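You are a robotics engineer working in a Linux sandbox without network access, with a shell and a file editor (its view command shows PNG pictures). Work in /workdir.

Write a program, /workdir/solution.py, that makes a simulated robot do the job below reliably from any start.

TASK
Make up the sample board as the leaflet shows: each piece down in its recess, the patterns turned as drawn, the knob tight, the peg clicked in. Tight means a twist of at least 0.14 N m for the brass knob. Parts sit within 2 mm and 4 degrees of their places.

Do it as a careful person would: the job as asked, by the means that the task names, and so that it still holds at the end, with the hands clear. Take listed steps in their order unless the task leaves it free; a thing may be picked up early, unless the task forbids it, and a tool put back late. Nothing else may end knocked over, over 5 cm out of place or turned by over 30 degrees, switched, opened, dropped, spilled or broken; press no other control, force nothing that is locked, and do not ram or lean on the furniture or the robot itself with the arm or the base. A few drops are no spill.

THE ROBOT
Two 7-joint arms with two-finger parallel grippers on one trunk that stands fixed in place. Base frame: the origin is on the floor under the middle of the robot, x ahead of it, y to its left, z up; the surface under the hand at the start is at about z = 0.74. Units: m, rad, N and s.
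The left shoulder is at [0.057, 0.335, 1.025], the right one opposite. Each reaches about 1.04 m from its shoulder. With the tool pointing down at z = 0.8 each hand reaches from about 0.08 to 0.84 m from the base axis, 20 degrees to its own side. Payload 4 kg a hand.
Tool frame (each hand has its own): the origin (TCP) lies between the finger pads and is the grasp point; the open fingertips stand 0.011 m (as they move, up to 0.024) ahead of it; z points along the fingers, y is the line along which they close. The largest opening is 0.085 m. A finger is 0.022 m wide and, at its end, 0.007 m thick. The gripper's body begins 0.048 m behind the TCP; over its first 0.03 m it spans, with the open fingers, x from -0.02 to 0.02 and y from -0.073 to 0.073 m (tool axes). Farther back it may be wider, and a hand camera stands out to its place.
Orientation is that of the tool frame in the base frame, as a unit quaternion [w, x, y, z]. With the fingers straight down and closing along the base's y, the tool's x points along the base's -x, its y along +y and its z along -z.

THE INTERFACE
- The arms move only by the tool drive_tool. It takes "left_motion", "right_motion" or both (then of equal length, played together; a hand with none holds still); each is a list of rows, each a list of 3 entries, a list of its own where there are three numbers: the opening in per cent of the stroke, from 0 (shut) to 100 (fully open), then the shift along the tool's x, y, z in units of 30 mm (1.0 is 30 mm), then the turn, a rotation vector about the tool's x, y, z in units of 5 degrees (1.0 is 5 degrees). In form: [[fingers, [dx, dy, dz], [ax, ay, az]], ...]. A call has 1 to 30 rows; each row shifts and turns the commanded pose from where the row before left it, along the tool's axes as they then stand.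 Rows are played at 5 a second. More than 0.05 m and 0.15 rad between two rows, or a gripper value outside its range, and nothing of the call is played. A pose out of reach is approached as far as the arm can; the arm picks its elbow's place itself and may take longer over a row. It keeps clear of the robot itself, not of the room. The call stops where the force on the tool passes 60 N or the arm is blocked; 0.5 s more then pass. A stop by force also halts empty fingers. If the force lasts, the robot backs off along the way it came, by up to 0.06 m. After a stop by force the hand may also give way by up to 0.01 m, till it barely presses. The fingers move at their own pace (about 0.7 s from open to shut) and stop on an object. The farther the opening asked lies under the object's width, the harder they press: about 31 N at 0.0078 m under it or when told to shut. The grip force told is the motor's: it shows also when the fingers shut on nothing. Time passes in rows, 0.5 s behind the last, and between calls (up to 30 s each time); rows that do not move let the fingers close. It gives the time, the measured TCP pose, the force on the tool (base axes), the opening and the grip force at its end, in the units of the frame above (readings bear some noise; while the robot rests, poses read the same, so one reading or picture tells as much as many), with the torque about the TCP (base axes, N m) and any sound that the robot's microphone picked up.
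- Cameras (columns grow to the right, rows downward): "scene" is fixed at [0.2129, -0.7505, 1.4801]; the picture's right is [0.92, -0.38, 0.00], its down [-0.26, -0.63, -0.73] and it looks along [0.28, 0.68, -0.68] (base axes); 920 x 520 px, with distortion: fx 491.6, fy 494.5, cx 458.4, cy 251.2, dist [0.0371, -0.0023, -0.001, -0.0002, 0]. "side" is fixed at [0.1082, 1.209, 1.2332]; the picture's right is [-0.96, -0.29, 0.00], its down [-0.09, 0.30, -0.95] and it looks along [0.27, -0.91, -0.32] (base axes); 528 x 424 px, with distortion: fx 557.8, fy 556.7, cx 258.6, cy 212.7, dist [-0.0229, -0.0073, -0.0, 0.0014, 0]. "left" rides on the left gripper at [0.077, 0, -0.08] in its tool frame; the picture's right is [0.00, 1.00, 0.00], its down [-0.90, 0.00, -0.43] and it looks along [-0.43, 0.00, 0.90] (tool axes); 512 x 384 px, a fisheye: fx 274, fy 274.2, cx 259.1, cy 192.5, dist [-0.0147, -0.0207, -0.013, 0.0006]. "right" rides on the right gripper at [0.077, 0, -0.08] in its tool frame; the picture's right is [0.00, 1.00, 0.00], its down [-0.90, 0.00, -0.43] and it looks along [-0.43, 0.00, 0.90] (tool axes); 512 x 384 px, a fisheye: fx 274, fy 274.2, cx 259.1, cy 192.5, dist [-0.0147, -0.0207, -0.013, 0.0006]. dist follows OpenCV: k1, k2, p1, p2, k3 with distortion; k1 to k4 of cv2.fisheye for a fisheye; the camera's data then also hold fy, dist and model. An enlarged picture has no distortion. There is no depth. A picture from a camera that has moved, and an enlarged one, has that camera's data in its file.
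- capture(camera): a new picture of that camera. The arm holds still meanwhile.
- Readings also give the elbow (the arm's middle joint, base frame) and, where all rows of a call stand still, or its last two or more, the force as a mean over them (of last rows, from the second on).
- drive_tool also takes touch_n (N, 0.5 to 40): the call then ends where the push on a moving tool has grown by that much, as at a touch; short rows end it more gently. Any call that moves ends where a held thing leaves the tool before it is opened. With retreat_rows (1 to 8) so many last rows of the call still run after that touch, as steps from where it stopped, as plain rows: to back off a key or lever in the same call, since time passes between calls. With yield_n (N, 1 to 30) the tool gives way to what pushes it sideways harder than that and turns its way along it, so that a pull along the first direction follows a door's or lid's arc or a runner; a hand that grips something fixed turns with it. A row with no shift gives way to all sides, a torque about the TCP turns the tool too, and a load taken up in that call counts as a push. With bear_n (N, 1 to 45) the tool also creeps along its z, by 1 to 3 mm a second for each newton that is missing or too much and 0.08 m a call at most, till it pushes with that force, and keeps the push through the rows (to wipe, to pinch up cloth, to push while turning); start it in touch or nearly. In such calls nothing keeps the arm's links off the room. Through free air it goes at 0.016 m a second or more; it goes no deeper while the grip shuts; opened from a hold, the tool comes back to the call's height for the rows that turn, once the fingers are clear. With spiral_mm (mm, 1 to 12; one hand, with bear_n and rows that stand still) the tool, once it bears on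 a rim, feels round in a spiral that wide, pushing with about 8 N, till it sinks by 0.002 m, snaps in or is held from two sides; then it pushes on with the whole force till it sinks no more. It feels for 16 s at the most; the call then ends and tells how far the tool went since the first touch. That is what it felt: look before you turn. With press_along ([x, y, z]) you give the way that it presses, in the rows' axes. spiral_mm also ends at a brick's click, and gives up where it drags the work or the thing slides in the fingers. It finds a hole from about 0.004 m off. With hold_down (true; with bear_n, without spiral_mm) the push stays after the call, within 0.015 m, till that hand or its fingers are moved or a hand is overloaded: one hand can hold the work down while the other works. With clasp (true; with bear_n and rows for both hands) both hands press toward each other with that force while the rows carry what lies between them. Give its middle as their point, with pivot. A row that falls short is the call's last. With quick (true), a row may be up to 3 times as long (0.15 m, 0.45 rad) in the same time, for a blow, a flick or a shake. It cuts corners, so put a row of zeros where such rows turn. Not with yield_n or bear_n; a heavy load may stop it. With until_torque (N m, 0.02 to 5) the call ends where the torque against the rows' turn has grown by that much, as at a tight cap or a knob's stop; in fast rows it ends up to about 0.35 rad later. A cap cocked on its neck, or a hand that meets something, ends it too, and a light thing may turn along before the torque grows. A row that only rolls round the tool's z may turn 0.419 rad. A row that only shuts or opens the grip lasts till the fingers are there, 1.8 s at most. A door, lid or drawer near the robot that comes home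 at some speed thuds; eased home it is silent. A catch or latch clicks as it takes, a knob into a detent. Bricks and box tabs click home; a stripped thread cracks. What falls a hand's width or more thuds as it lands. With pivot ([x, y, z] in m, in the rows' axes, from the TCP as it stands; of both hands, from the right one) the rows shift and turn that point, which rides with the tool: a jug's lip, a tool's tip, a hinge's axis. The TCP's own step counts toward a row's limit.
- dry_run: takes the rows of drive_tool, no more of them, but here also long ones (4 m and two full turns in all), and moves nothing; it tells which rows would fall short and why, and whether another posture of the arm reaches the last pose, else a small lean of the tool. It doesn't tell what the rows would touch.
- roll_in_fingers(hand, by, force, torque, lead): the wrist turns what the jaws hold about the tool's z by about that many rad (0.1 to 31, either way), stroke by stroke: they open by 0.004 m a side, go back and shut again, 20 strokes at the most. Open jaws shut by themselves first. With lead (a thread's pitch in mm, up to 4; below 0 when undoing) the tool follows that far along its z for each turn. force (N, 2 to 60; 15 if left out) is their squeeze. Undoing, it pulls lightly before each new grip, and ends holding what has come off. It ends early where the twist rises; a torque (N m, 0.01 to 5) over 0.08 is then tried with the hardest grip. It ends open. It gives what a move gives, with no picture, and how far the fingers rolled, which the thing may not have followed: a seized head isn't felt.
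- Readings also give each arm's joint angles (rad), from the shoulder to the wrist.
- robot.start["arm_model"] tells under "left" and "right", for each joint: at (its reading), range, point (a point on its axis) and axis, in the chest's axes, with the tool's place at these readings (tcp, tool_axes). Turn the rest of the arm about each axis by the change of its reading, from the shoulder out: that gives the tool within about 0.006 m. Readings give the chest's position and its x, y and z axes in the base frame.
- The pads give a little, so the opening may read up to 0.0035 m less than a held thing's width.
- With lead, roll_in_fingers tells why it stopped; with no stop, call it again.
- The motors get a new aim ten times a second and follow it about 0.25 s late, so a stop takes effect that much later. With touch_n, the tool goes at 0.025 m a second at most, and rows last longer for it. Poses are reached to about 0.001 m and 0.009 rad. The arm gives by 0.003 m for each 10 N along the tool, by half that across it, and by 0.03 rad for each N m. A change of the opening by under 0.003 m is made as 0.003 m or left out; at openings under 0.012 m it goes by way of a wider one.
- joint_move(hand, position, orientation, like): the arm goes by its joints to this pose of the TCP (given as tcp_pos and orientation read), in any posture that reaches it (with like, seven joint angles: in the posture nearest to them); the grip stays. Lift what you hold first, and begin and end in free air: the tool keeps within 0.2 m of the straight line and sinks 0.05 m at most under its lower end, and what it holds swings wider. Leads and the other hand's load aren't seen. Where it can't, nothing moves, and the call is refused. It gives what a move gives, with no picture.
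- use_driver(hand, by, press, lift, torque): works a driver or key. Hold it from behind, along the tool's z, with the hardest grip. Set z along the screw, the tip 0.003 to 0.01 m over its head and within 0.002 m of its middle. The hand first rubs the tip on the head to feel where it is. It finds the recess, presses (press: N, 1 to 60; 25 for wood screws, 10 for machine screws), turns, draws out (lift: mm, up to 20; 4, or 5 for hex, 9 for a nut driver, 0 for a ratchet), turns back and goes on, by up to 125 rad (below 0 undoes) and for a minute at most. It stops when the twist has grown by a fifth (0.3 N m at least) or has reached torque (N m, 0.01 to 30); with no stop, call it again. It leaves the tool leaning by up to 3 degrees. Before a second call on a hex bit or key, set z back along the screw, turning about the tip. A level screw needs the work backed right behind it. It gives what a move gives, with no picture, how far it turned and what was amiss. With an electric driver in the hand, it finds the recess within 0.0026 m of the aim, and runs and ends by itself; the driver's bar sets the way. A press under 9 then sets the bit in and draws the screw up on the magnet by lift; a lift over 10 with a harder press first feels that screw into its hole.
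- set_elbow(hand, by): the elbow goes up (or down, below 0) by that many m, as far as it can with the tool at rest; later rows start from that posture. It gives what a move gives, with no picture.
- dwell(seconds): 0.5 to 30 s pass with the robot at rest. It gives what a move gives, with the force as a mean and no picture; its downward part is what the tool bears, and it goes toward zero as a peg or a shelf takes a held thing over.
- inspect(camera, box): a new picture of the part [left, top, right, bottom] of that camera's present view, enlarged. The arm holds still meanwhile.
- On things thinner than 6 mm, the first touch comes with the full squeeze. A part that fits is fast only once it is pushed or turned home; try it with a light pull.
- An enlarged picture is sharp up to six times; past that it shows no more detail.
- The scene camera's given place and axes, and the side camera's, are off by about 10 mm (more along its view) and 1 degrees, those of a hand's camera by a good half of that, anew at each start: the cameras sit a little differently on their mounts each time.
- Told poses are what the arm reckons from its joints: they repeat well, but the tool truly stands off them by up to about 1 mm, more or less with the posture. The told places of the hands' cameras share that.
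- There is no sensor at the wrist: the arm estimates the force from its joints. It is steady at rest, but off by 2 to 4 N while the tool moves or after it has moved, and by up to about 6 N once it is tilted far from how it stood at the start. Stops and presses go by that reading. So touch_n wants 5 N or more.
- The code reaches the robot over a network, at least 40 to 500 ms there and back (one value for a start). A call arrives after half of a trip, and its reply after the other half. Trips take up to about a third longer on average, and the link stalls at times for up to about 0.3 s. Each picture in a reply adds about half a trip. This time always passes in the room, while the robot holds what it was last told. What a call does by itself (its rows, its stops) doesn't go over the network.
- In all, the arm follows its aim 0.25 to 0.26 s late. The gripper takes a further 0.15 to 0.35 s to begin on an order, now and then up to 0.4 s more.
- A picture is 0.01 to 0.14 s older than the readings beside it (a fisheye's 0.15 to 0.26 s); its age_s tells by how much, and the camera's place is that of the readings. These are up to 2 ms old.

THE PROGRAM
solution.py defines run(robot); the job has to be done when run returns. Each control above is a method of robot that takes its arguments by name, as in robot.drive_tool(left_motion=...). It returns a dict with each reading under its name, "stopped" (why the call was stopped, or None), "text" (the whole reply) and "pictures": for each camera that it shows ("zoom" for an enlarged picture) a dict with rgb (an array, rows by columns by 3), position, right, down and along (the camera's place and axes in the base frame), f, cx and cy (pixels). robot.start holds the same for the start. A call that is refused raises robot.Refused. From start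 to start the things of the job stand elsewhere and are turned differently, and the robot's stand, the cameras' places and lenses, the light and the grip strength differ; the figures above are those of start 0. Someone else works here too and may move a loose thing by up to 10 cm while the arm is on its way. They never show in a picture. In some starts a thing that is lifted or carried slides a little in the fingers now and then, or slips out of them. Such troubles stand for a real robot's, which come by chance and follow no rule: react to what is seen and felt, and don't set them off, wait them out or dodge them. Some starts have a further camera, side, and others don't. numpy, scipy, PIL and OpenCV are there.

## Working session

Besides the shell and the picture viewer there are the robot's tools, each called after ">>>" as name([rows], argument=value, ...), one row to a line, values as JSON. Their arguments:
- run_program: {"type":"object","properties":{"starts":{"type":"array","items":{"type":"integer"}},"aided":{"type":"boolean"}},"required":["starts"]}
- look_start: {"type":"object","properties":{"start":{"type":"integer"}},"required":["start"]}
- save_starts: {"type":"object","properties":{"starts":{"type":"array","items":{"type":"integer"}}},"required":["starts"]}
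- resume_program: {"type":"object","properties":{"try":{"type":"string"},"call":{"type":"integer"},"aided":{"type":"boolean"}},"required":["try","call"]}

Start 0 reads:
time_s: 0.0
left_tcp_pos: [0.4806, 0.2544, 1.0268]
left_orientation: [0.0, -0.001, 1.0, 0.0]
left_force: [0.0, 0.0, 0.0]
left_torque: [0.0, 0.0, 0.0]
left_opening: 0.0851
left_grip_force: 0.1
left_joint angles: [-0.515, 0.51, -1.086, 1.532, 0.456, 1.374, 2.531]
left_elbow: [0.23, 0.4362, 1.3949]
right_tcp_pos: [0.4509, -0.0901, 1.0574]
right_orientation: [-0.001, 0.001, 1.0, -0.001]
right_force: [0.0, 0.0, 0.0]
right_torque: [0.0, 0.0, 0.0]
right_opening: 0.0851
right_grip_force: 0.1
right_joint angles: [0.304, 0.391, -0.374, 1.363, 0.141, 1.417, 2.468]
right_elbow: [0.212, -0.288, 1.4152]
chest position: [-0.0001, 0.0002, 1.0248]
chest axes: [[1.0, -0.0004, 0.0], [0.0004, 1.0, 0.0], [0.0, 0.0, 1.0]]
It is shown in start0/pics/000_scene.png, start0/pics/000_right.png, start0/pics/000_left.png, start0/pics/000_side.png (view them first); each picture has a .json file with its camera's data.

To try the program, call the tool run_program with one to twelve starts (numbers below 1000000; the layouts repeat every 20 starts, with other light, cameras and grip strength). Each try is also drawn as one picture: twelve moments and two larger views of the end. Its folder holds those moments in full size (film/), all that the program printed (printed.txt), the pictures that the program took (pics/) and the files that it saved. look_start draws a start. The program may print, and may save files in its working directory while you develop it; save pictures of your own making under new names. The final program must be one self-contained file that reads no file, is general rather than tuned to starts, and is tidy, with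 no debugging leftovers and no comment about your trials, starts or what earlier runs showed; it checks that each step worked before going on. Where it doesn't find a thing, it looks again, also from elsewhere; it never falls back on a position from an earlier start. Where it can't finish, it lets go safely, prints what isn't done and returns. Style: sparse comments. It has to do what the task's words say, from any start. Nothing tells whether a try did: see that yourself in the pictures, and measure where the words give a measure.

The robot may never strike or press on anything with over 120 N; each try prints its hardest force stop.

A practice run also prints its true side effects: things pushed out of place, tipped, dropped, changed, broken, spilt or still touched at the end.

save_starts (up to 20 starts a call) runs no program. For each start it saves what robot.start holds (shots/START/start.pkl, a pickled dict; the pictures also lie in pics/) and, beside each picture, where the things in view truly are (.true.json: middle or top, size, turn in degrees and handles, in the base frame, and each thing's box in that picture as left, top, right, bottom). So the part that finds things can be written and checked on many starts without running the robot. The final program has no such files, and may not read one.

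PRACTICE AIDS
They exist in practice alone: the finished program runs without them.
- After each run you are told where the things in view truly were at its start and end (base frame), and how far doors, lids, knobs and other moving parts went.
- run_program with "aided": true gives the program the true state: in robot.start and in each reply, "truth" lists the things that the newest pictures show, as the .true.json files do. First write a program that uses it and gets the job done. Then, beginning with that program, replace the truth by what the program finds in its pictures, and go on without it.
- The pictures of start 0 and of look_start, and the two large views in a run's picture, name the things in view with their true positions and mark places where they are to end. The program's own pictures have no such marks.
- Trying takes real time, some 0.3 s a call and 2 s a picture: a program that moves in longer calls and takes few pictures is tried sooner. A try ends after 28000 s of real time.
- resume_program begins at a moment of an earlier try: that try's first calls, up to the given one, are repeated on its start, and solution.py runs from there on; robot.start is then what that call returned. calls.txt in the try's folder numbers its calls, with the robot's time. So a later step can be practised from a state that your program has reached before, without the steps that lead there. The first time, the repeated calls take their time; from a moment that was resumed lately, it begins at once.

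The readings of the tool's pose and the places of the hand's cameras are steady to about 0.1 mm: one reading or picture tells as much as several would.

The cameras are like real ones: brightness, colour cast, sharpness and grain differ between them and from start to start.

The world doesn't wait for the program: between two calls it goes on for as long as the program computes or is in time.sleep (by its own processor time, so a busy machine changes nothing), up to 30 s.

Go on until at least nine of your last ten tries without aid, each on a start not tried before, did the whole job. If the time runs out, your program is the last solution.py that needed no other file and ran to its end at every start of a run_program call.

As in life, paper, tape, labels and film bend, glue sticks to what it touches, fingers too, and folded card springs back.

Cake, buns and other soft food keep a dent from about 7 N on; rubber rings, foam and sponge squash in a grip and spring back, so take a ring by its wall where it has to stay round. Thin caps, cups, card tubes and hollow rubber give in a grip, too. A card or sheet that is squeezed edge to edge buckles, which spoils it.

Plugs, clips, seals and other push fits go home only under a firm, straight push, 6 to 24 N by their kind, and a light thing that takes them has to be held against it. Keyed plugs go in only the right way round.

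```bash
cd /workdir; ls -laR . | head -50; cat start0/pics/*.json; nproc; free -g; python3 -c "import cv2, numpy, scipy; print(cv2.__version__, numpy.__version__, scipy.__version__)"
```

```text
.:
total 16
drwxr-xr-x  4 agent agent 4096 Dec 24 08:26 .
drwxr-xr-x 22 root  root  4096 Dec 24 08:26 ..
drwxr-xr-x  2 agent agent 4096 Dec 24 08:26 pics
drwxr-xr-x  3 agent agent 4096 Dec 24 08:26 start0

./pics:
total 8
drwxr-xr-x 2 agent agent 4096 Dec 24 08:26 .
drwxr-xr-x 4 agent agent 4096 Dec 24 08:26 ..

./start0:
total 12
drwxr-xr-x 3 agent agent 4096 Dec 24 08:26 .
drwxr-xr-x 4 agent agent 4096 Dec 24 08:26 ..
drwxr-xr-x 2 agent agent 4096 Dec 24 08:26 pics

./start0/pics:
total 1608
drwxr-xr-x 2 agent agent   4096 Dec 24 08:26 .
drwxr-xr-x 3 agent agent   4096 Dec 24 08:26 ..
-rw-r--r-- 1 agent agent    271 Jan  1  1970 000_left.json
-rw-r--r-- 1 agent agent 295960 Jan  1  1970 000_left.png
-rw-r--r-- 1 agent agent    274 Jan  1  1970 000_right.json
-rw-r--r-- 1 agent agent 299852 Jan  1  1970 000_right.png
-rw-r--r-- 1 agent agent    276 Jan  1  1970 000_scene.json
-rw-r--r-- 1 agent agent 669853 Jan  1  1970 000_scene.png
-rw-r--r-- 1 agent agent    273 Jan  1  1970 000_side.json
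-rw-r--r-- 1 agent agent 344854 Jan  1  1970 000_side.png
{"position": [0.4033, 0.2549, 1.1072], "right": [-0.0022, 1.0, 0.0005], "down": [0.9025, 0.0017, 0.4309], "along": [0.4309, 0.0014, -0.9025], "f": 274.0, "cx": 259.1, "cy": 192.5, "fy": 274.2, "dist": [-0.0147, -0.0207, -0.013, 0.0006], "model": "fisheye", "age_s": 0.22}{"position": [0.3736, -0.089, 1.1369], "right": [0.0015, 1.0, -0.0003], "down": [0.9036, -0.0012, 0.4285], "along": [0.4285, -0.0009, -0.9036], "f": 274.0, "cx": 259.1, "cy": 192.5, "fy": 274.2, "dist": [-0.0147, -0.0207, -0.013, 0.0006], "model": "fisheye", "age_s": 0.204}{"position": [0.2129, -0.7505, 1.4801], "right": [0.924, -0.3825, 0.0], "down": [-0.2611, -0.6308, -0.7307], "along": [0.2795, 0.6752, -0.6827], "f": 491.6, "cx": 458.4, "cy": 251.2, "fy": 494.5, "dist": [0.0371, -0.0023, -0.001, -0.0002, 0], "model": "radial", "age_s": 0.06}{"position": [0.1082, 1.209, 1.2332], "right": [-0.9572, -0.2894, 0.0], "down": [-0.092, 0.3044, -0.9481], "along": [0.2744, -0.9075, -0.318], "f": 557.8, "cx": 258.6, "cy": 212.7, "fy": 556.7, "dist": [-0.0229, -0.0073, -0.0, 0.0014, 0], "model": "radial", "age_s": 0.102}2
               total        used        free      shared  buff/cache   available
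Mem:               3           0           3           0           0           3
Swap:              0           0           0
4.12.0 2.3.5 1.16.1
```

View /workdir/start0/pics/000_scene.png

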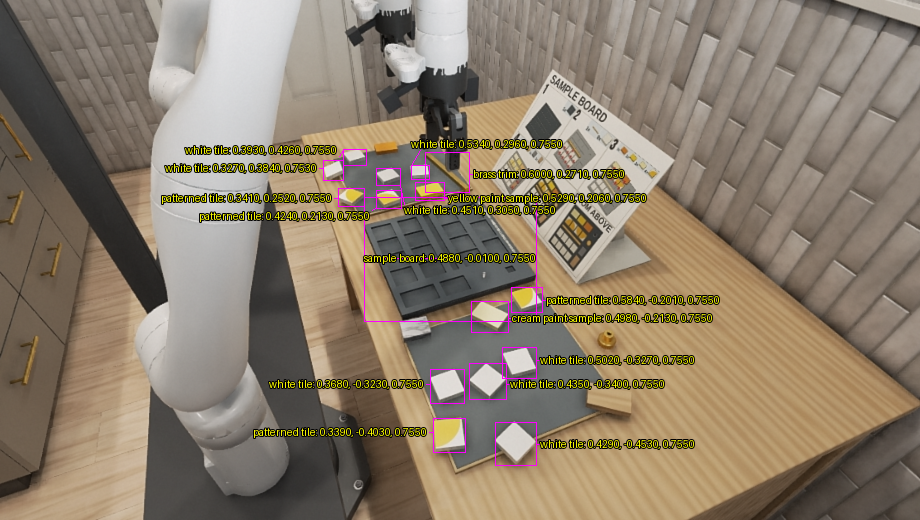

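View /workdir/start0/pics/000_right.png

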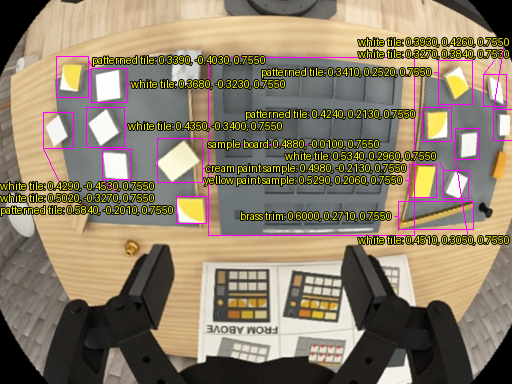

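View /workdir/start0/pics/000_left.png

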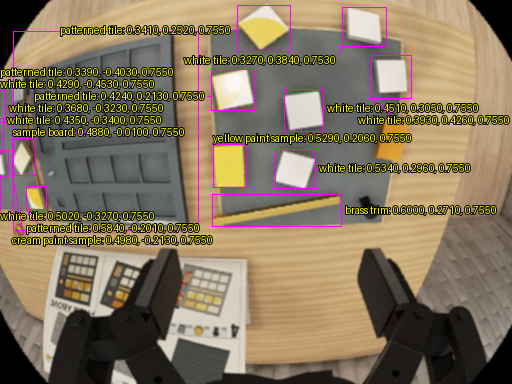

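View /workdir/start0/pics/000_side.png

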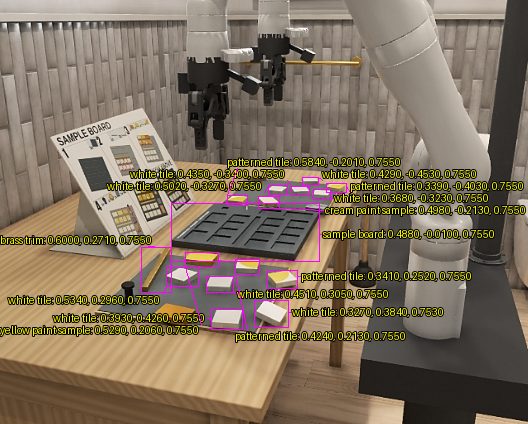

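>>> save_starts(starts=[0,1,2,3,4,5,6,7,8,9,10,11,12,13,14,15,16,17,18,19])

```text
shots/0: start.pkl, pics/000_scene.true.json, pics/000_right.true.json, pics/000_left.true.json, pics/000_side.true.json
shots/1: start.pkl, pics/000_scene.true.json, pics/000_right.true.json, pics/000_left.true.json, pics/000_side.true.json
shots/2: start.pkl, pics/000_scene.true.json, pics/000_right.true.json, pics/000_left.true.json, pics/000_side.true.json
shots/3: start.pkl, pics/000_scene.true.json, pics/000_right.true.json, pics/000_left.true.json, pics/000_side.true.json
shots/4: start.pkl, pics/000_scene.true.json, pics/000_right.true.json, pics/000_left.true.json, pics/000_side.true.json
shots/5: start.pkl, pics/000_scene.true.json, pics/000_right.true.json, pics/000_left.true.json, pics/000_side.true.json
shots/6: start.pkl, pics/000_scene.true.json, pics/000_right.true.json, pics/000_left.true.json, pics/000_side.true.json
shots/7: start.pkl, pics/000_scene.true.json, pics/000_right.true.json, pics/000_left.true.json, pics/000_side.true.json
shots/8: start.pkl, pics/000_scene.true.json, pics/000_right.true.json, pics/000_left.true.json, pics/000_side.true.json
shots/9: start.pkl, pics/000_scene.true.json, pics/000_right.true.json, pics/000_left.true.json, pics/000_side.true.json
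shots/10: start.pkl, pics/000_scene.true.json, pics/000_right.true.json, pics/000_left.true.json, pics/000_side.true.json
shots/11: start.pkl, pics/000_scene.true.json, pics/000_right.true.json, pics/000_left.true.json, pics/000_side.true.json
shots/12: start.pkl, pics/000_scene.true.json, pics/000_right.true.json, pics/000_left.true.json, pics/000_side.true.json
shots/13: start.pkl, pics/000_scene.true.json, pics/000_right.true.json, pics/000_left.true.json, pics/000_side.true.json
shots/14: start.pkl, pics/000_scene.true.json, pics/000_right.true.json, pics/000_left.true.json, pics/000_side.true.json
shots/15: start.pkl, pics/000_scene.true.json, pics/000_right.true.json, pics/000_left.true.json, pics/000_side.true.json
shots/16: start.pkl, pics/000_scene.true.json, pics/000_right.true.json, pics/000_left.true.json, pics/000_side.true.json
shots/17: start.pkl, pics/000_scene.true.json, pics/000_right.true.json, pics/000_left.true.json, pics/000_side.true.json
shots/18: start.pkl, pics/000_scene.true.json, pics/000_right.true.json, pics/000_left.true.json, pics/000_side.true.json
shots/19: start.pkl, pics/000_scene.true.json, pics/000_right.true.json, pics/000_left.true.json, pics/000_side.true.json
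```

```bash
cd /workdir; ls shots/0 shots/0/pics; cat shots/0/pics/000_scene.true.json; echo; python3 -c "
import pickle
s=pickle.load(open('shots/0/start.pkl','rb'))
for k,v in s.items():
    if k!='pictures': print(k, repr(v))
for k,v in s['pictures'].items(): print(k, {a:(b if a!='rgb' else b.shape) for a,b in v.items()})
"
```

```text
shots/0:
pics
start.pkl

shots/0/pics:
000_left.json
000_left.png
000_left.true.json
000_right.json
000_right.png
000_right.true.json
000_scene.json
000_scene.png
000_scene.true.json
000_side.json
000_side.png
000_side.true.json
{"time_s": 0.0, "things": [{"name": "sample board", "centre": [0.488, -0.01, 0.755], "size": [0.286, 0.29, 0.031], "yaw": -90.0, "tilt": 0, "foot_top_z": [0.74, 0.771], "box": [364, 197, 536, 321]}, {"name": "white tile", "centre": [0.327, 0.384, 0.753], "size": [0.045, 0.045, 0.012], "yaw": -4.0, "tilt": 18, "foot_top_z": [0.74, 0.766], "box": [323, 160, 343, 180]}, {"name": "white tile", "centre": [0.368, -0.323, 0.755], "size": [0.045, 0.045, 0.012], "yaw": -90.0, "tilt": 0, "foot_top_z": [0.749, 0.761], "box": [430, 369, 464, 403]}, {"name": "white tile", "centre": [0.534, 0.296, 0.755], "size": [0.045, 0.045, 0.012], "yaw": 166.0, "tilt": 0, "foot_top_z": [0.749, 0.761], "box": [411, 165, 429, 179]}, {"name": "white tile", "centre": [0.435, -0.34, 0.755], "size": [0.045, 0.045, 0.012], "yaw": -65.0, "tilt": 0, "foot_top_z": [0.749, 0.761], "box": [469, 363, 506, 399]}, {"name": "white tile", "centre": [0.451, 0.305, 0.755], "size": [0.045, 0.045, 0.012], "yaw": -169.0, "tilt": 0, "foot_top_z": [0.749, 0.761], "box": [376, 168, 400, 185]}, {"name": "white tile", "centre": [0.429, -0.453, 0.755], "size": [0.045, 0.045, 0.012], "yaw": 21.0, "tilt": 0, "foot_top_z": [0.749, 0.761], "box": [495, 422, 536, 465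]}, {"name": "white tile", "centre": [0.393, 0.426, 0.755], "size": [0.045, 0.045, 0.012], "yaw": 10.0, "tilt": 0, "foot_top_z": [0.749, 0.761], "box": [343, 149, 366, 165]}, {"name": "white tile", "centre": [0.502, -0.327, 0.755], "size": [0.045, 0.045, 0.012], "yaw": 85.0, "tilt": 0, "foot_top_z": [0.749, 0.761], "box": [502, 347, 536, 378]}, {"name": "brass trim", "centre": [0.6, 0.271, 0.755], "size": [0.195, 0.012, 0.012], "yaw": 102.0, "tilt": 0, "foot_top_z": [0.749, 0.761], "box": [425, 152, 469, 192]}, {"name": "patterned tile", "centre": [0.341, 0.252, 0.755], "size": [0.045, 0.045, 0.012], "yaw": 128.0, "tilt": 0, "foot_top_z": [0.749, 0.761], "box": [338, 188, 364, 206]}, {"name": "patterned tile", "centre": [0.339, -0.403, 0.755], "size": [0.045, 0.045, 0.012], "yaw": -105.0, "tilt": 0, "foot_top_z": [0.749, 0.761], "box": [433, 418, 465, 452]}, {"name": "patterned tile", "centre": [0.424, 0.213, 0.755], "size": [0.045, 0.045, 0.012], "yaw": 11.0, "tilt": 0, "foot_top_z": [0.749, 0.761], "box": [376, 190, 401, 208]}, {"name": "patterned tile", "centre": [0.584, -0.201, 0.755], "size": [0.045, 0.045, 0.012], "yaw": -90.0, "tilt": 0, "foot_top_z": [0.749, 0.761], "box": [511, 287, 542, 312]}, {"name": "cream paint sample", "centre": [0.498, -0.213, 0.755], "size": [0.06, 0.04, 0.012], "yaw": 125.0, "tilt": 0, "foot_top_z": [0.749, 0.761], "box": [471, 301, 508, 332]}, {"name": "yellow paint sample", "centre": [0.529, 0.206, 0.755], "size": [0.06, 0.04, 0.012], "yaw": -179.0, "tilt": 0, "foot_top_z": [0.749, 0.761], "box": [415, 182, 444, 200]}]}
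stopped None
text 'time_s: 0.0\nleft_tcp_pos: [0.4806, 0.2544, 1.0268]\nleft_orientation: [0.0, -0.001, 1.0, 0.0]\nleft_force: [0.0, 0.0, 0.0]\nleft_torque: [0.0, 0.0, 0.0]\nleft_opening: 0.0851\nleft_grip_force: 0.1\nleft_joint angles: [-0.515, 0.51, -1.086, 1.532, 0.456, 1.374, 2.531]\nleft_elbow: [0.23, 0.4362, 1.3949]\nright_tcp_pos: [0.4509, -0.0901, 1.0574]\nright_orientation: [-0.001, 0.001, 1.0, -0.001]\nright_force: [0.0, 0.0, 0.0]\nright_torque: [0.0, 0.0, 0.0]\nright_opening: 0.0851\nright_grip_force: 0.1\nright_joint angles: [0.304, 0.391, -0.374, 1.363, 0.141, 1.417, 2.468]\nright_elbow: [0.212, -0.288, 1.4152]\nchest position: [-0.0001, 0.0002, 1.0248]\nchest axes: [[1.0, -0.0004, 0.0], [0.0004, 1.0, 0.0], [0.0, 0.0, 1.0]]'
time_s 0.0
left_tcp_pos [0.4806, 0.2544, 1.0268]
left_orientation [0.0, -0.001, 1.0, 0.0]
left_force [0.0, 0.0, 0.0]
left_torque [0.0, 0.0, 0.0]
left_opening 0.0851
left_grip_force 0.1
left_joint angles [-0.515, 0.51, -1.086, 1.532, 0.456, 1.374, 2.531]
left_elbow [0.23, 0.4362, 1.3949]
right_tcp_pos [0.4509, -0.0901, 1.0574]
right_orientation [-0.001, 0.001, 1.0, -0.001]
right_force [0.0, 0.0, 0.0]
right_torque [0.0, 0.0, 0.0]
right_opening 0.0851
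right_grip_force 0.1
right_joint angles [0.304, 0.391, -0.374, 1.363, 0.141, 1.417, 2.468]
right_elbow [0.212, -0.288, 1.4152]
chest position [-0.0001, 0.0002, 1.0248]
chest axes [[1.0, -0.0004, 0.0], [0.0004, 1.0, 0.0], [0.0, 0.0, 1.0]]
arm_model {'left': {'at': [-0.51435, 0.51033, -1.08647, 1.53275, 0.45623, 1.37445, 2.53055], 'range': [[-3.05433, 3.05433], [-2.19911, 2.19911], [-3.05433, 3.05433], [0.03491, 2.53073], [-3.05433, 3.05433], [-2.04204, 2.04204], [-3.05433, 3.05433]], 'point': [[0.06, 0.33, -0.1284], [0.0574, 0.3347, 0.0], [0.1437, 0.3908, 0.1836], [0.2303, 0.4363, 0.3699], [0.3952, 0.3144, 0.3322], [0.4804, 0.2548, 0.3116], [0.4804, 0.2546, 0.1442]], 'axis': [[0.0, 0.0, -1.0], [-0.492, 0.8706, 0.0], [0.4252, 0.2403, 0.8726], [0.4432, 0.7854, -0.4322], [0.8048, -0.5609, -0.1941], [0.5718, 0.8204, -0.0001], [0.0007, -0.0007, -1.0]], 'slides': [False, False, False, False, False, False, False], 'tcp': [0.4805, 0.2545, 0.0021], 'tool_axes': [[-1.0, -0.0023, -0.0007], [-0.0023, 1.0, -0.0007], [0.0007, -0.0007, -1.0]]}, 'right': {'at': [0.30316, 0.39026, -0.3735, 1.3624, 0.14102, 1.41686, 2.46772], 'range': [[-3.05433, 3.05433], [-2.19911, 2.19911], [-3.05433, 3.05433], [0.03491, 2.53073], [-3.05433, 3.05433], [-2.04204, 2.04204], [-3.05433, 3.05433]], 'point': [[0.06, -0.33, -0.1284], [0.0616, -0.3351, 0.0], [0.1399, -0.3173, 0.1946], [0.2125, -0.2884, 0.39], [0.3697, -0.1551, 0.3585], [0.4514, -0.0897, 0.3421], [0.451, -0.0898, 0.1746]], 'axis': [[0.0, 0.0, 1.0], [-0.2985, 0.9544, 0.0], [-0.3631, -0.1136, -0.9248], [-0.6, 0.7879, 0.1388], [-0.7726, -0.6157, 0.1552], [-0.6232, 0.782, -0.0001], [0.0015, 0.0013, 1.0]], 'slides': [False, False, False, False, False, False, False], 'tcp': [0.4508, -0.09, 0.0326], 'tool_axes': [[-1.0, 0.001, 0.0015], [0.001, 1.0, -0.0013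], [-0.0015, -0.0013, -1.0]]}}
scene {'position': array([ 0.2129, -0.7505,  1.4801]), 'right': array([ 0.924 , -0.3825,  0.    ]), 'down': array([-0.2611, -0.6308, -0.7307]), 'along': array([ 0.2795,  0.6752, -0.6827]), 'f': 491.6, 'cx': 458.4, 'cy': 251.2, 'fy': 494.5, 'dist': array([ 0.0371, -0.0023, -0.001 , -0.0002,  0.    ]), 'model': 'radial', 'age_s': 0.06, 'rgb': (520, 920, 3)}
right {'position': array([ 0.3736, -0.089 ,  1.1369]), 'right': array([ 1.5e-03,  1.0e+00, -3.0e-04]), 'down': array([ 0.9036, -0.0012,  0.4285]), 'along': array([ 4.285e-01, -9.000e-04, -9.036e-01]), 'f': 274.0, 'cx': 259.1, 'cy': 192.5, 'fy': 274.2, 'dist': array([-0.0147, -0.0207, -0.013 ,  0.0006]), 'model': 'fisheye', 'age_s': 0.204, 'rgb': (384, 512, 3)}
left {'position': array([0.4033, 0.2549, 1.1072]), 'right': array([-2.2e-03,  1.0e+00,  5.0e-04]), 'down': array([0.9025, 0.0017, 0.4309]), 'along': array([ 0.4309,  0.0014, -0.9025]), 'f': 274.0, 'cx': 259.1, 'cy': 192.5, 'fy': 274.2, 'dist': array([-0.0147, -0.0207, -0.013 ,  0.0006]), 'model': 'fisheye', 'age_s': 0.22, 'rgb': (384, 512, 3)}
side {'position': array([0.1082, 1.209 , 1.2332]), 'right': array([-0.9572, -0.2894,  0.    ]), 'down': array([-0.092 ,  0.3044, -0.9481]), 'along': array([ 0.2744, -0.9075, -0.318 ]), 'f': 557.8, 'cx': 258.6, 'cy': 212.7, 'fy': 556.7, 'dist': array([-0.0229, -0.0073, -0.    ,  0.0014,  0.    ]), 'model': 'radial', 'age_s': 0.102, 'rgb': (424, 528, 3)}
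```

View /workdir/shots/0/pics/000_scene.png

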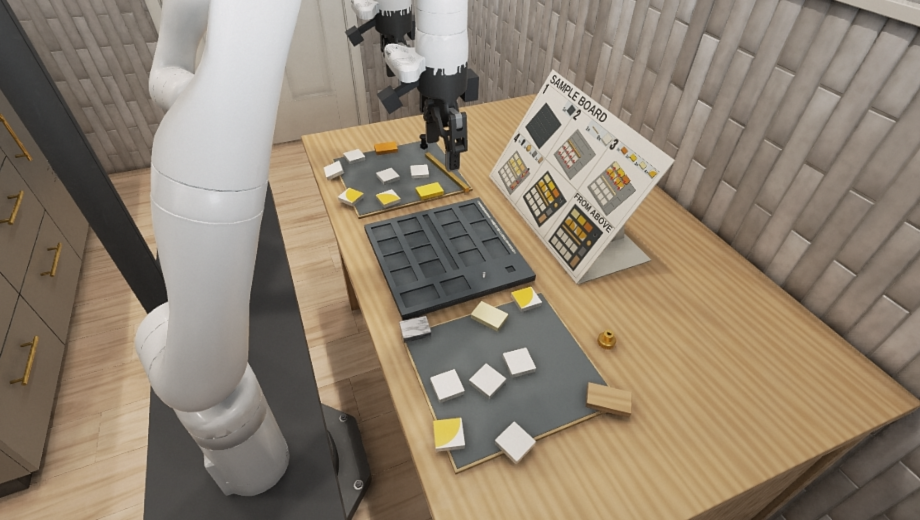

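```bash
cd /workdir; python3 -c "
import json,glob
for s in range(20):
    seen={}
    for f in glob.glob(f'shots/{s}/pics/*.true.json'):
        for t in json.load(open(f))['things']:
            seen[(t['name'],tuple(t['centre']))]=t
    print('start',s,len(seen))
    from collections import Counter
    print('  ',Counter(k[0] for k in seen))
    for k,t in seen.items():
        if 'tile' not in t['name'] or t['tilt']: print('    ',{a:b for a,b in t.items() if a!='box'})
" | head -150
python3 -c "
from PIL import Image
for part in range(5):
    im=Image.new('RGB',(1840,1040))
    for i in range(4):
        im.paste(Image.open(f'/workdir/shots/{part*4+i}/pics/000_scene.png'),((i%2)*920,(i//2)*520))
    im.save(f'/workdir/pics/m{part}.png')
"
```

```text
start 0 16
   Counter({'white tile': 8, 'patterned tile': 4, 'sample board': 1, 'brass trim': 1, 'cream paint sample': 1, 'yellow paint sample': 1})
     {'name': 'sample board', 'centre': [0.488, -0.01, 0.755], 'size': [0.286, 0.29, 0.031], 'yaw': -90.0, 'tilt': 0, 'foot_top_z': [0.74, 0.771]}
     {'name': 'white tile', 'centre': [0.327, 0.384, 0.753], 'size': [0.045, 0.045, 0.012], 'yaw': -4.0, 'tilt': 18, 'foot_top_z': [0.74, 0.766]}
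     {'name': 'brass trim', 'centre': [0.6, 0.271, 0.755], 'size': [0.195, 0.012, 0.012], 'yaw': 102.0, 'tilt': 0, 'foot_top_z': [0.749, 0.761]}
     {'name': 'cream paint sample', 'centre': [0.498, -0.213, 0.755], 'size': [0.06, 0.04, 0.012], 'yaw': 125.0, 'tilt': 0, 'foot_top_z': [0.749, 0.761]}
     {'name': 'yellow paint sample', 'centre': [0.529, 0.206, 0.755], 'size': [0.06, 0.04, 0.012], 'yaw': -179.0, 'tilt': 0, 'foot_top_z': [0.749, 0.761]}
start 1 16
   Counter({'white tile': 8, 'patterned tile': 4, 'sample board': 1, 'brass trim': 1, 'cream paint sample': 1, 'yellow paint sample': 1})
     {'name': 'sample board', 'centre': [0.452, 0.033, 0.755], 'size': [0.286, 0.29, 0.031], 'yaw': -88.0, 'tilt': 0, 'foot_top_z': [0.74, 0.771]}
     {'name': 'brass trim', 'centre': [0.604, 0.44, 0.755], 'size': [0.195, 0.012, 0.012], 'yaw': -66.0, 'tilt': 0, 'foot_top_z': [0.749, 0.761]}
     {'name': 'cream paint sample', 'centre': [0.631, -0.398, 0.755], 'size': [0.06, 0.04, 0.012], 'yaw': 2.0, 'tilt': 0, 'foot_top_z': [0.749, 0.761]}
     {'name': 'yellow paint sample', 'centre': [0.334, 0.362, 0.755], 'size': [0.06, 0.04, 0.012], 'yaw': -41.0, 'tilt': 0, 'foot_top_z': [0.749, 0.761]}
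start 2 16
   Counter({'white tile': 8, 'patterned tile': 4, 'sample board': 1, 'brass trim': 1, 'cream paint sample': 1, 'yellow paint sample': 1})
     {'name': 'sample board', 'centre': [0.467, 0.036, 0.755], 'size': [0.286, 0.29, 0.031], 'yaw': -92.0, 'tilt': 0, 'foot_top_z': [0.74, 0.771]}
     {'name': 'white tile', 'centre': [0.33, 0.283, 0.754], 'size': [0.045, 0.045, 0.012], 'yaw': 125.0, 'tilt': 16, 'foot_top_z': [0.74, 0.768]}
     {'name': 'brass trim', 'centre': [0.628, 0.424, 0.755], 'size': [0.195, 0.012, 0.012], 'yaw': -14.0, 'tilt': 0, 'foot_top_z': [0.749, 0.761]}
     {'name': 'patterned tile', 'centre': [0.328, 0.375, 0.753], 'size': [0.045, 0.045, 0.012], 'yaw': -154.0, 'tilt': 15, 'foot_top_z': [0.74, 0.766]}
     {'name': 'cream paint sample', 'centre': [0.488, -0.165, 0.755], 'size': [0.06, 0.04, 0.012], 'yaw': -169.0, 'tilt': 0, 'foot_top_z': [0.749, 0.761]}
     {'name': 'yellow paint sample', 'centre': [0.529, 0.278, 0.755], 'size': [0.06, 0.04, 0.012], 'yaw': -91.0, 'tilt': 0, 'foot_top_z': [0.749, 0.761]}
start 3 16
   Counter({'white tile': 8, 'patterned tile': 4, 'sample board': 1, 'brass trim': 1, 'cream paint sample': 1, 'yellow paint sample': 1})
     {'name': 'sample board', 'centre': [0.58, -0.06, 0.755], 'size': [0.286, 0.29, 0.031], 'yaw': -83.0, 'tilt': 0, 'foot_top_z': [0.74, 0.771]}
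     {'name': 'white tile', 'centre': [0.485, -0.523, 0.752], 'size': [0.045, 0.045, 0.012], 'yaw': 107.0, 'tilt': 13, 'foot_top_z': [0.74, 0.764]}
     {'name': 'white tile', 'centre': [0.419, 0.198, 0.753], 'size': [0.045, 0.045, 0.012], 'yaw': 99.0, 'tilt': 16, 'foot_top_z': [0.74, 0.765]}
     {'name': 'white tile', 'centre': [0.42, -0.425, 0.753], 'size': [0.045, 0.045, 0.012], 'yaw': -134.0, 'tilt': 14, 'foot_top_z': [0.74, 0.767]}
     {'name': 'white tile', 'centre': [0.568, -0.511, 0.754], 'size': [0.045, 0.045, 0.012], 'yaw': -161.0, 'tilt': 19, 'foot_top_z': [0.74, 0.769]}
     {'name': 'brass trim', 'centre': [0.693, 0.253, 0.755], 'size': [0.195, 0.012, 0.012], 'yaw': -90.0, 'tilt': 0, 'foot_top_z': [0.749, 0.761]}
     {'name': 'patterned tile', 'centre': [0.701, 0.398, 0.753], 'size': [0.045, 0.045, 0.012], 'yaw': -64.0, 'tilt': 14, 'foot_top_z': [0.74, 0.766]}
     {'name': 'cream paint sample', 'centre': [0.616, -0.317, 0.755], 'size': [0.06, 0.04, 0.012], 'yaw': -172.0, 'tilt': 0, 'foot_top_z': [0.749, 0.761]}
     {'name': 'yellow paint sample', 'centre': [0.648, 0.147, 0.755], 'size': [0.06, 0.04, 0.012], 'yaw': -90.0, 'tilt': 0, 'foot_top_z': [0.749, 0.761]}
start 4 16
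   Counter({'white tile': 8, 'patterned tile': 4, 'sample board': 1, 'brass trim': 1, 'cream paint sample': 1, 'yellow paint sample': 1})
     {'name': 'sample board', 'centre': [0.538, 0.04, 0.755], 'size': [0.286, 0.29, 0.031], 'yaw': -90.0, 'tilt': 0, 'foot_top_z': [0.74, 0.771]}
     {'name': 'white tile', 'centre': [0.395, 0.503, 0.752], 'size': [0.045, 0.045, 0.012], 'yaw': -169.0, 'tilt': 13, 'foot_top_z': [0.74, 0.763]}
     {'name': 'brass trim', 'centre': [0.643, 0.353, 0.755], 'size': [0.195, 0.012, 0.012], 'yaw': -90.0, 'tilt': 0, 'foot_top_z': [0.749, 0.761]}
     {'name': 'patterned tile', 'centre': [0.384, -0.2, 0.753], 'size': [0.045, 0.045, 0.012], 'yaw': 154.0, 'tilt': 15, 'foot_top_z': [0.74, 0.766]}
     {'name': 'cream paint sample', 'centre': [0.693, -0.378, 0.754], 'size': [0.06, 0.04, 0.012], 'yaw': 36.0, 'tilt': 14, 'foot_top_z': [0.74, 0.769]}
     {'name': 'yellow paint sample', 'centre': [0.65, 0.5, 0.752], 'size': [0.06, 0.04, 0.012], 'yaw': -11.0, 'tilt': 15, 'foot_top_z': [0.74, 0.764]}
start 5 16
   Counter({'white tile': 8, 'patterned tile': 4, 'sample board': 1, 'brass trim': 1, 'cream paint sample': 1, 'yellow paint sample': 1})
     {'name': 'sample board', 'centre': [0.488, -0.06, 0.755], 'size': [0.286, 0.29, 0.031], 'yaw': -90.0, 'tilt': 0, 'foot_top_z': [0.74, 0.771]}
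     {'name': 'white tile', 'centre': [0.332, 0.37, 0.752], 'size': [0.045, 0.045, 0.012], 'yaw': 175.0, 'tilt': 17, 'foot_top_z': [0.74, 0.765]}
     {'name': 'brass trim', 'centre': [0.591, 0.301, 0.755], 'size': [0.195, 0.012, 0.012], 'yaw': 98.0, 'tilt': 0, 'foot_top_z': [0.749, 0.761]}
     {'name': 'patterned tile', 'centre': [0.321, -0.26, 0.754], 'size': [0.045, 0.045, 0.012], 'yaw': 20.0, 'tilt': 17, 'foot_top_z': [0.74, 0.768]}
     {'name': 'cream paint sample', 'centre': [0.517, -0.297, 0.755], 'size': [0.06, 0.04, 0.012], 'yaw': -89.0, 'tilt': 0, 'foot_top_z': [0.749, 0.761]}
     {'name': 'yellow paint sample', 'centre': [0.614, 0.153, 0.755], 'size': [0.06, 0.04, 0.012], 'yaw': -51.0, 'tilt': 0, 'foot_top_z': [0.749, 0.761]}
start 6 16
   Counter({'white tile': 8, 'patterned tile': 4, 'sample board': 1, 'brass trim': 1, 'cream paint sample': 1, 'yellow paint sample': 1})
     {'name': 'sample board', 'centre': [0.488, 0.023, 0.755], 'size': [0.286, 0.29, 0.031], 'yaw': -90.0, 'tilt': 0, 'foot_top_z': [0.74, 0.771]}
     {'name': 'white tile', 'centre': [0.312, 0.42, 0.752], 'size': [0.045, 0.045, 0.012], 'yaw': -59.0, 'tilt': 12, 'foot_top_z': [0.74, 0.764]}
     {'name': 'brass trim', 'centre': [0.639, 0.385, 0.753], 'size': [0.195, 0.012, 0.012], 'yaw': -110.0, 'tilt': 11, 'foot_top_z': [0.74, 0.766]}
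     {'name': 'cream paint sample', 'centre': [0.494, -0.214, 0.755], 'size': [0.06, 0.04, 0.012], 'yaw': -88.0, 'tilt': 0, 'foot_top_z': [0.749, 0.761]}
     {'name': 'yellow paint sample', 'centre': [0.515, 0.304, 0.755], 'size': [0.06, 0.04, 0.012], 'yaw': -153.0, 'tilt': 0, 'foot_top_z': [0.749, 0.761]}
start 7 16
   Counter({'white tile': 8, 'patterned tile': 4, 'sample board': 1, 'brass trim': 1, 'cream paint sample': 1, 'yellow paint sample': 1})
     {'name': 'sample board', 'centre': [0.538, -0.06, 0.755], 'size': [0.286, 0.29, 0.031], 'yaw': -90.0, 'tilt': 0, 'foot_top_z': [0.74, 0.771]}
     {'name': 'white tile', 'centre': [0.55, -0.523, 0.751], 'size': [0.045, 0.045, 0.012], 'yaw': 85.0, 'tilt': 14, 'foot_top_z': [0.74, 0.763]}
     {'name': 'brass trim', 'centre': [0.643, 0.253, 0.755], 'size': [0.195, 0.012, 0.012], 'yaw': -90.0, 'tilt': 0, 'foot_top_z': [0.749, 0.761]}
     {'name': 'cream paint sample', 'centre': [0.68, -0.403, 0.754], 'size': [0.06, 0.04, 0.012], 'yaw': -99.0, 'tilt': 23, 'foot_top_z': [0.739, 0.769]}
     {'name': 'yellow paint sample', 'centre': [0.576, 0.199, 0.755], 'size': [0.06, 0.04, 0.012], 'yaw': 0.0, 'tilt': 0, 'foot_top_z': [0.749, 0.761]}
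start 8 16
   Counter({'white tile': 8, 'patterned tile': 4, 'sample board': 1, 'brass trim': 1, 'cream paint sample': 1, 'yellow paint sample': 1})
     {'name': 'sample board', 'centre': [0.435, -0.015, 0.755], 'size': [0.286, 0.29, 0.031], 'yaw': -88.0, 'tilt': 0, 'foot_top_z': [0.74, 0.771]}
     {'name': 'white tile', 'centre': [0.291, 0.453, 0.752], 'size': [0.045, 0.045, 0.012], 'yaw': -21.0, 'tilt': 12, 'foot_top_z': [0.74, 0.764]}
     {'name': 'brass trim', 'centre': [0.543, 0.303, 0.755], 'size': [0.195, 0.012, 0.012], 'yaw': -90.0, 'tilt': 0, 'foot_top_z': [0.749, 0.761]}
     {'name': 'cream paint sample', 'centre': [0.546, -0.231, 0.755], 'size': [0.06, 0.04, 0.012], 'yaw': 37.0, 'tilt': 0, 'foot_top_z': [0.749, 0.761]}
     {'name': 'yellow paint sample', 'centre': [0.458, 0.184, 0.755], 'size': [0.06, 0.04, 0.012], 'yaw': 94.0, 'tilt': 0, 'foot_top_z': [0.749, 0.761]}
start 9 16
   Counter({'white tile': 8, 'patterned tile': 4, 'sample board': 1, 'brass trim': 1, 'cream paint sample': 1, 'yellow paint sample': 1})
     {'name': 'sample board', 'centre': [0.538, -0.06, 0.755], 'size': [0.286, 0.29, 0.031], 'yaw': -90.0, 'tilt': 0, 'foot_top_z': [0.74, 0.771]}
     {'name': 'white tile', 'centre': [0.682, -0.39, 0.754], 'size': [0.045, 0.045, 0.012], 'yaw': -23.0, 'tilt': 18, 'foot_top_z': [0.74, 0.769]}
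     {'name': 'white tile', 'centre': [0.366, -0.47, 0.752], 'size': [0.045, 0.045, 0.012], 'yaw': -124.0, 'tilt': 13, 'foot_top_z': [0.74, 0.765]}
     {'name': 'brass trim', 'centre': [0.645, 0.389, 0.754], 'size': [0.195, 0.012, 0.012], 'yaw': 78.0, 'tilt': 5, 'foot_top_z': [0.74, 0.769]}
     {'name': 'cream paint sample', 'centre': [0.603, -0.329, 0.755], 'size': [0.06, 0.04, 0.012], 'yaw': -57.0, 'tilt': 0, 'foot_top_z': [0.749, 0.761]}
     {'name': 'yellow paint sample', 'centre': [0.67, 0.238, 0.754], 'size': [0.06, 0.04, 0.012], 'yaw': 30.0, 'tilt': 13, 'foot_top_z': [0.74, 0.768]}
start 10 16
   Counter({'white tile': 8, 'patterned tile': 4, 'sample board': 1, 'brass trim': 1, 'cream paint sample': 1, 'yellow paint sample': 1})
     {'name': 'sample board', 'centre': [0.422, -0.104, 0.755], 'size': [0.286, 0.29, 0.031], 'yaw': -87.0, 'tilt': 0, 'foot_top_z': [0.74, 0.771]}
     {'name': 'white tile', 'centre': [0.388, -0.568, 0.753], 'size': [0.045, 0.045, 0.012], 'yaw': 167.0, 'tilt': 15, 'foot_top_z': [0.74, 0.766]}
     {'name': 'brass trim', 'centre': [0.537, 0.198, 0.755], 'size': [0.195, 0.012, 0.012], 'yaw': -91.0, 'tilt': 0, 'foot_top_z': [0.749, 0.761]}
     {'name': 'patterned tile', 'centre': [0.266, -0.317, 0.752], 'size': [0.045, 0.045, 0.012], 'yaw': -135.0, 'tilt': 13, 'foot_top_z': [0.74, 0.765]}
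     {'name': 'cream paint sample', 'centre': [0.516, -0.301, 0.755], 'size': [0.06, 0.04, 0.012], 'yaw': 88.0, 'tilt': 0, 'foot_top_z': [0.749, 0.761]}
     {'name': 'yellow paint sample', 'centre': [0.474, 0.154, 0.755], 'size': [0.06, 0.04, 0.012], 'yaw': -144.0, 'tilt': 0, 'foot_top_z': [0.749, 0.761]}
start 11 16
   Counter({'white tile': 8, 'patterned tile': 4, 'sample board': 1, 'brass trim': 1, 'cream paint sample': 1, 'yellow paint sample': 1})
     {'name': 'sample board', 'centre': [0.566, -0.062, 0.755], 'size': [0.286, 0.29, 0.031], 'yaw': -89.0, 'tilt': 0, 'foot_top_z': [0.74, 0.771]}
     {'name': 'white tile', 'centre': [0.425, 0.397, 0.752], 'size': [0.045, 0.045, 0.012], 'yaw': 178.0, 'tilt': 17, 'foot_top_z': [0.74, 0.765]}
     {'name': 'white tile', 'centre': [0.427, -0.522, 0.753], 'size': [0.045, 0.045, 0.012], 'yaw': -63.0, 'tilt': 14, 'foot_top_z': [0.74, 0.766]}
     {'name': 'brass trim', 'centre': [0.693, 0.253, 0.755], 'size': [0.195, 0.012, 0.012], 'yaw': -90.0, 'tilt': 0, 'foot_top_z': [0.749, 0.761]}
     {'name': 'patterned tile', 'centre': [0.619, -0.522, 0.752], 'size': [0.045, 0.045, 0.012], 'yaw': -69.0, 'tilt': 13, 'foot_top_z': [0.74, 0.765]}
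     {'name': 'cream paint sample', 'centre': [0.617, -0.29, 0.755], 'size': [0.06, 0.04, 0.012], 'yaw': -90.0, 'tilt': 0, 'foot_top_z': [0.749, 0.761]}
     {'name': 'yellow paint sample', 'centre': [0.618, 0.149, 0.755], 'size': [0.06, 0.04, 0.012], 'yaw': -104.0, 'tilt': 0, 'foot_top_z': [0.749, 0.761]}
start 12 16
   Counter({'white tile': 8, 'patterned tile': 4, 'sample board': 1, 'brass trim': 1, 'cream paint sample': 1, 'yellow paint sample': 1})
     {'name': 'sample board', 'centre': [0.466, -0.076, 0.755], 'size': [0.286, 0.29, 0.031], 'yaw': -90.0, 'tilt': 0, 'foot_top_z': [0.74, 0.771]}
     {'name': 'brass trim', 'centre': [0.606, 0.319, 0.755], 'size': [0.195, 0.012, 0.012], 'yaw': 119.0, 'tilt': 0, 'foot_top_z': [0.749, 0.761]}
     {'name': 'patterned tile', 'centre': [0.332, 0.22, 0.754], 'size': [0.045, 0.045, 0.012], 'yaw': 5.0, 'tilt': 23, 'foot_top_z': [0.74, 0.769]}
     {'name': 'patterned tile', 'centre': [0.316, -0.28, 0.752], 'size': [0.045, 0.045, 0.012], 'yaw': -20.0, 'tilt': 14, 'foot_top_z': [0.74, 0.765]}
     {'name': 'cream paint sample', 'centre': [0.35, -0.375, 0.755], 'size': [0.06, 0.04, 0.012], 'yaw': -9.0, 'tilt': 0, 'foot_top_z': [0.749, 0.761]}
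     {'name': 'yellow paint sample', 'centre': [0.454, 0.158, 0.755], 'size': [0.06, 0.04, 0.012], 'yaw': 174.0, 'tilt': 0, 'foot_top_z': [0.749, 0.761]}
start 13 16
   Counter({'white tile': 8, 'patterned tile': 4, 'sample board': 1, 'brass trim': 1, 'cream paint sample': 1, 'yellow paint sample': 1})
     {'name': 'sample board', 'centre': [0.488, 0.04, 0.755], 'size': [0.286, 0.29, 0.031], 'yaw': -90.0, 'tilt': 0, 'foot_top_z': [0.74, 0.771]}
     {'name': 'white tile', 'centre': [0.312, 0.25, 0.752], 'size': [0.045, 0.045, 0.012], 'yaw': -140.0, 'tilt': 12, 'foot_top_z': [0.74, 0.764]}
     {'name': 'brass trim', 'centre': [0.533, 0.361, 0.755], 'size': [0.195, 0.012, 0.012], 'yaw': -173.0, 'tilt': 0, 'foot_top_z': [0.749, 0.761]}
     {'name': 'cream paint sample', 'centre': [0.583, -0.148, 0.755], 'size': [0.06, 0.04, 0.012], 'yaw': -18.0, 'tilt': 0, 'foot_top_z': [0.749, 0.761]}
     {'name': 'yellow paint sample', 'centre': [0.386, 0.503, 0.751], 'size': [0.06, 0.04, 0.012], 'yaw': -8.0, 'tilt': 14, 'foot_top_z': [0.74, 0.763]}
start 14 16
   Counter({'white tile': 8, 'patterned tile': 4, 'sample board': 1, 'brass trim': 1, 'cream paint sample': 1, 'yellow paint sample': 1})
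     {'name': 'sample board', 'centre': [0.538, 0.04, 0.755], 'size': [0.286, 0.29, 0.031], 'yaw': -90.0, 'tilt': 0, 'foot_top_z': [0.74, 0.771]}
     {'name': 'white tile', 'centre': [0.562, 0.504, 0.754], 'size': [0.045, 0.045, 0.012], 'yaw': -177.0, 'tilt': 23, 'foot_top_z': [0.739, 0.769]}
     {'name': 'white tile', 'centre': [0.384, 0.272, 0.753], 'size': [0.045, 0.045, 0.012], 'yaw': 104.0, 'tilt': 18, 'foot_top_z': [0.74, 0.767]}
     {'name': 'brass trim', 'centre': [0.64, 0.401, 0.755], 'size': [0.195, 0.012, 0.012], 'yaw': 101.0, 'tilt': 0, 'foot_top_z': [0.749, 0.761]}
     {'name': 'cream paint sample', 'centre': [0.624, -0.169, 0.755], 'size': [0.06, 0.04, 0.012], 'yaw': -160.0, 'tilt': 0, 'foot_top_z': [0.749, 0.761]}
     {'name': 'yellow paint sample', 'centre': [0.626, 0.234, 0.754], 'size': [0.06, 0.04, 0.012], 'yaw': -172.0, 'tilt': 27, 'foot_top_z': [0.739, 0.768]}
start 15 16
   Counter({'white tile': 8, 'patterned tile': 4, 'sample board': 1, 'brass trim': 1, 'cream paint sample': 1, 'yellow paint sample': 1})
     {'name': 'sample board', 'centre': [0.488, -0.06, 0.755], 'size': [0.286, 0.29, 0.031], 'yaw': -90.0, 'tilt': 0, 'foot_top_z': [0.74, 0.771]}
     {'name': 'white tile', 'centre': [0.448, -0.515, 0.752], 'size': [0.045, 0.045, 0.012], 'yaw': -70.0, 'tilt': 14, 'foot_top_z': [0.74, 0.765]}
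     {'name': 'brass trim', 'centre': [0.583, 0.203, 0.755], 'size': [0.195, 0.012, 0.012], 'yaw': 72.0, 'tilt': 0, 'foot_top_z': [0.749, 0.761]}
     {'name': 'patterned tile', 'centre': [0.315, -0.248, 0.753], 'size': [0.045, 0.045, 0.012], 'yaw': -57.0, 'tilt': 15, 'foot_top_z': [0.74, 0.767]}
     {'name': 'cream paint sample', 'centre': [0.513, -0.282, 0.755], 'size': [0.06, 0.04, 0.012], 'yaw': -89.0, 'tilt': 0, 'foot_top_z': [0.749, 0.761]}
     {'name': 'yellow paint sample', 'centre': [0.501, 0.173, 0.755], 'size': [0.06, 0.04, 0.012], 'yaw': -90.0, 'tilt': 0, 'foot_top_z': [0.749, 0.761]}
start 16 16
   Counter({'white tile': 8, 'patterned tile': 4, 'sample board': 1, 'brass trim': 1, 'cream paint sample': 1, 'yellow paint sample': 1})
     {'name': 'sample board', 'centre': [0.616, 0.05, 0.755], 'size': [0.286, 0.29, 0.031], 'yaw': -93.0, 'tilt': 0, 'foot_top_z': [0.74, 0.771]}
     {'name': 'white tile', 'centre': [0.477, 0.274, 0.754], 'size': [0.045, 0.045, 0.012], 'yaw': 129.0, 'tilt': 16, 'foot_top_z': [0.74, 0.768]}
     {'name': 'brass trim', 'centre': [0.754, 0.44, 0.755], 'size': [0.195, 0.012, 0.012], 'yaw': 160.0, 'tilt': 0, 'foot_top_z': [0.749, 0.761]}
     {'name': 'cream paint sample', 'centre': [0.62, -0.166, 0.755], 'size': [0.06, 0.04, 0.012], 'yaw': 38.0, 'tilt': 0, 'foot_top_z': [0.749, 0.761]}
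     {'name': 'yellow paint sample', 'centre': [0.658, 0.307, 0.755], 'size': [0.06, 0.04, 0.012], 'yaw': -86.0, 'tilt': 0, 'foot_top_z': [0.749, 0.761]}
start 17 16
   Counter({'white tile': 8, 'patterned tile': 4, 'sample board': 1, 'brass trim': 1, 'cream paint sample': 1, 'yellow paint sample': 1})
     {'name': 'sample board', 'centre': [0.438, -0.06, 0.755], 'size': [0.286, 0.29, 0.031], 'yaw': -90.0, 'tilt': 0, 'foot_top_z': [0.74, 0.771]}
     {'name': 'brass trim', 'centre': [0.558, 0.292, 0.755], 'size': [0.195, 0.012, 0.012], 'yaw': 58.0, 'tilt': 0, 'foot_top_z': [0.749, 0.761]}
     {'name': 'patterned tile', 'centre': [0.268, 0.291, 0.752], 'size': [0.045, 0.045, 0.012], 'yaw': -173.0, 'tilt': 13, 'foot_top_z': [0.74, 0.764]}
     {'name': 'patterned tile', 'centre': [0.576, -0.524, 0.751], 'size': [0.045, 0.045, 0.012], 'yaw': 1.0, 'tilt': 14, 'foot_top_z': [0.74, 0.763]}
     {'name': 'cream paint sample', 'centre': [0.54, -0.249, 0.755], 'size': [0.06, 0.04, 0.012], 'yaw': -103.0, 'tilt': 0, 'foot_top_z': [0.749, 0.761]}
     {'name': 'yellow paint sample', 'centre': [0.487, 0.141, 0.755], 'size': [0.06, 0.04, 0.012], 'yaw': -61.0, 'tilt': 0, 'foot_top_z': [0.749, 0.761]}
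start 18 16
   Counter({'white tile': 8, 'patterned tile': 4, 'sample board': 1, 'brass trim': 1, 'cream paint sample': 1, 'yellow paint sample': 1})
     {'name': 'sample board', 'centre': [0.488, -0.01, 0.755], 'size': [0.286, 0.29, 0.031], 'yaw': -90.0, 'tilt': 0, 'foot_top_z': [0.74, 0.771]}
     {'name': 'white tile', 'centre': [0.59, -0.465, 0.752], 'size': [0.045, 0.045, 0.012], 'yaw': 100.0, 'tilt': 15, 'foot_top_z': [0.74, 0.764]}
     {'name': 'brass trim', 'centre': [0.623, 0.257, 0.755], 'size': [0.195, 0.012, 0.012], 'yaw': -85.0, 'tilt': 0, 'foot_top_z': [0.749, 0.761]}
     {'name': 'cream paint sample', 'centre': [0.508, -0.211, 0.755], 'size': [0.06, 0.04, 0.012], 'yaw': 13.0, 'tilt': 0, 'foot_top_z': [0.749, 0.761]}
     {'name': 'yellow paint sample', 'centre': [0.38, 0.305, 0.755], 'size': [0.06, 0.04, 0.012], 'yaw': -109.0, 'tilt': 0, 'foot_top_z': [0.749, 0.761]}
start 19 16
   Counter({'white tile': 8, 'patterned tile': 4, 'sample board': 1, 'brass trim': 1, 'cream paint sample': 1, 'yellow paint sample': 1})
     {'name': 'sample board', 'centre': [0.588, -0.01, 0.755], 'size': [0.286, 0.29, 0.031], 'yaw': -90.0, 'tilt': 0, 'foot_top_z': [0.74, 0.771]}
```

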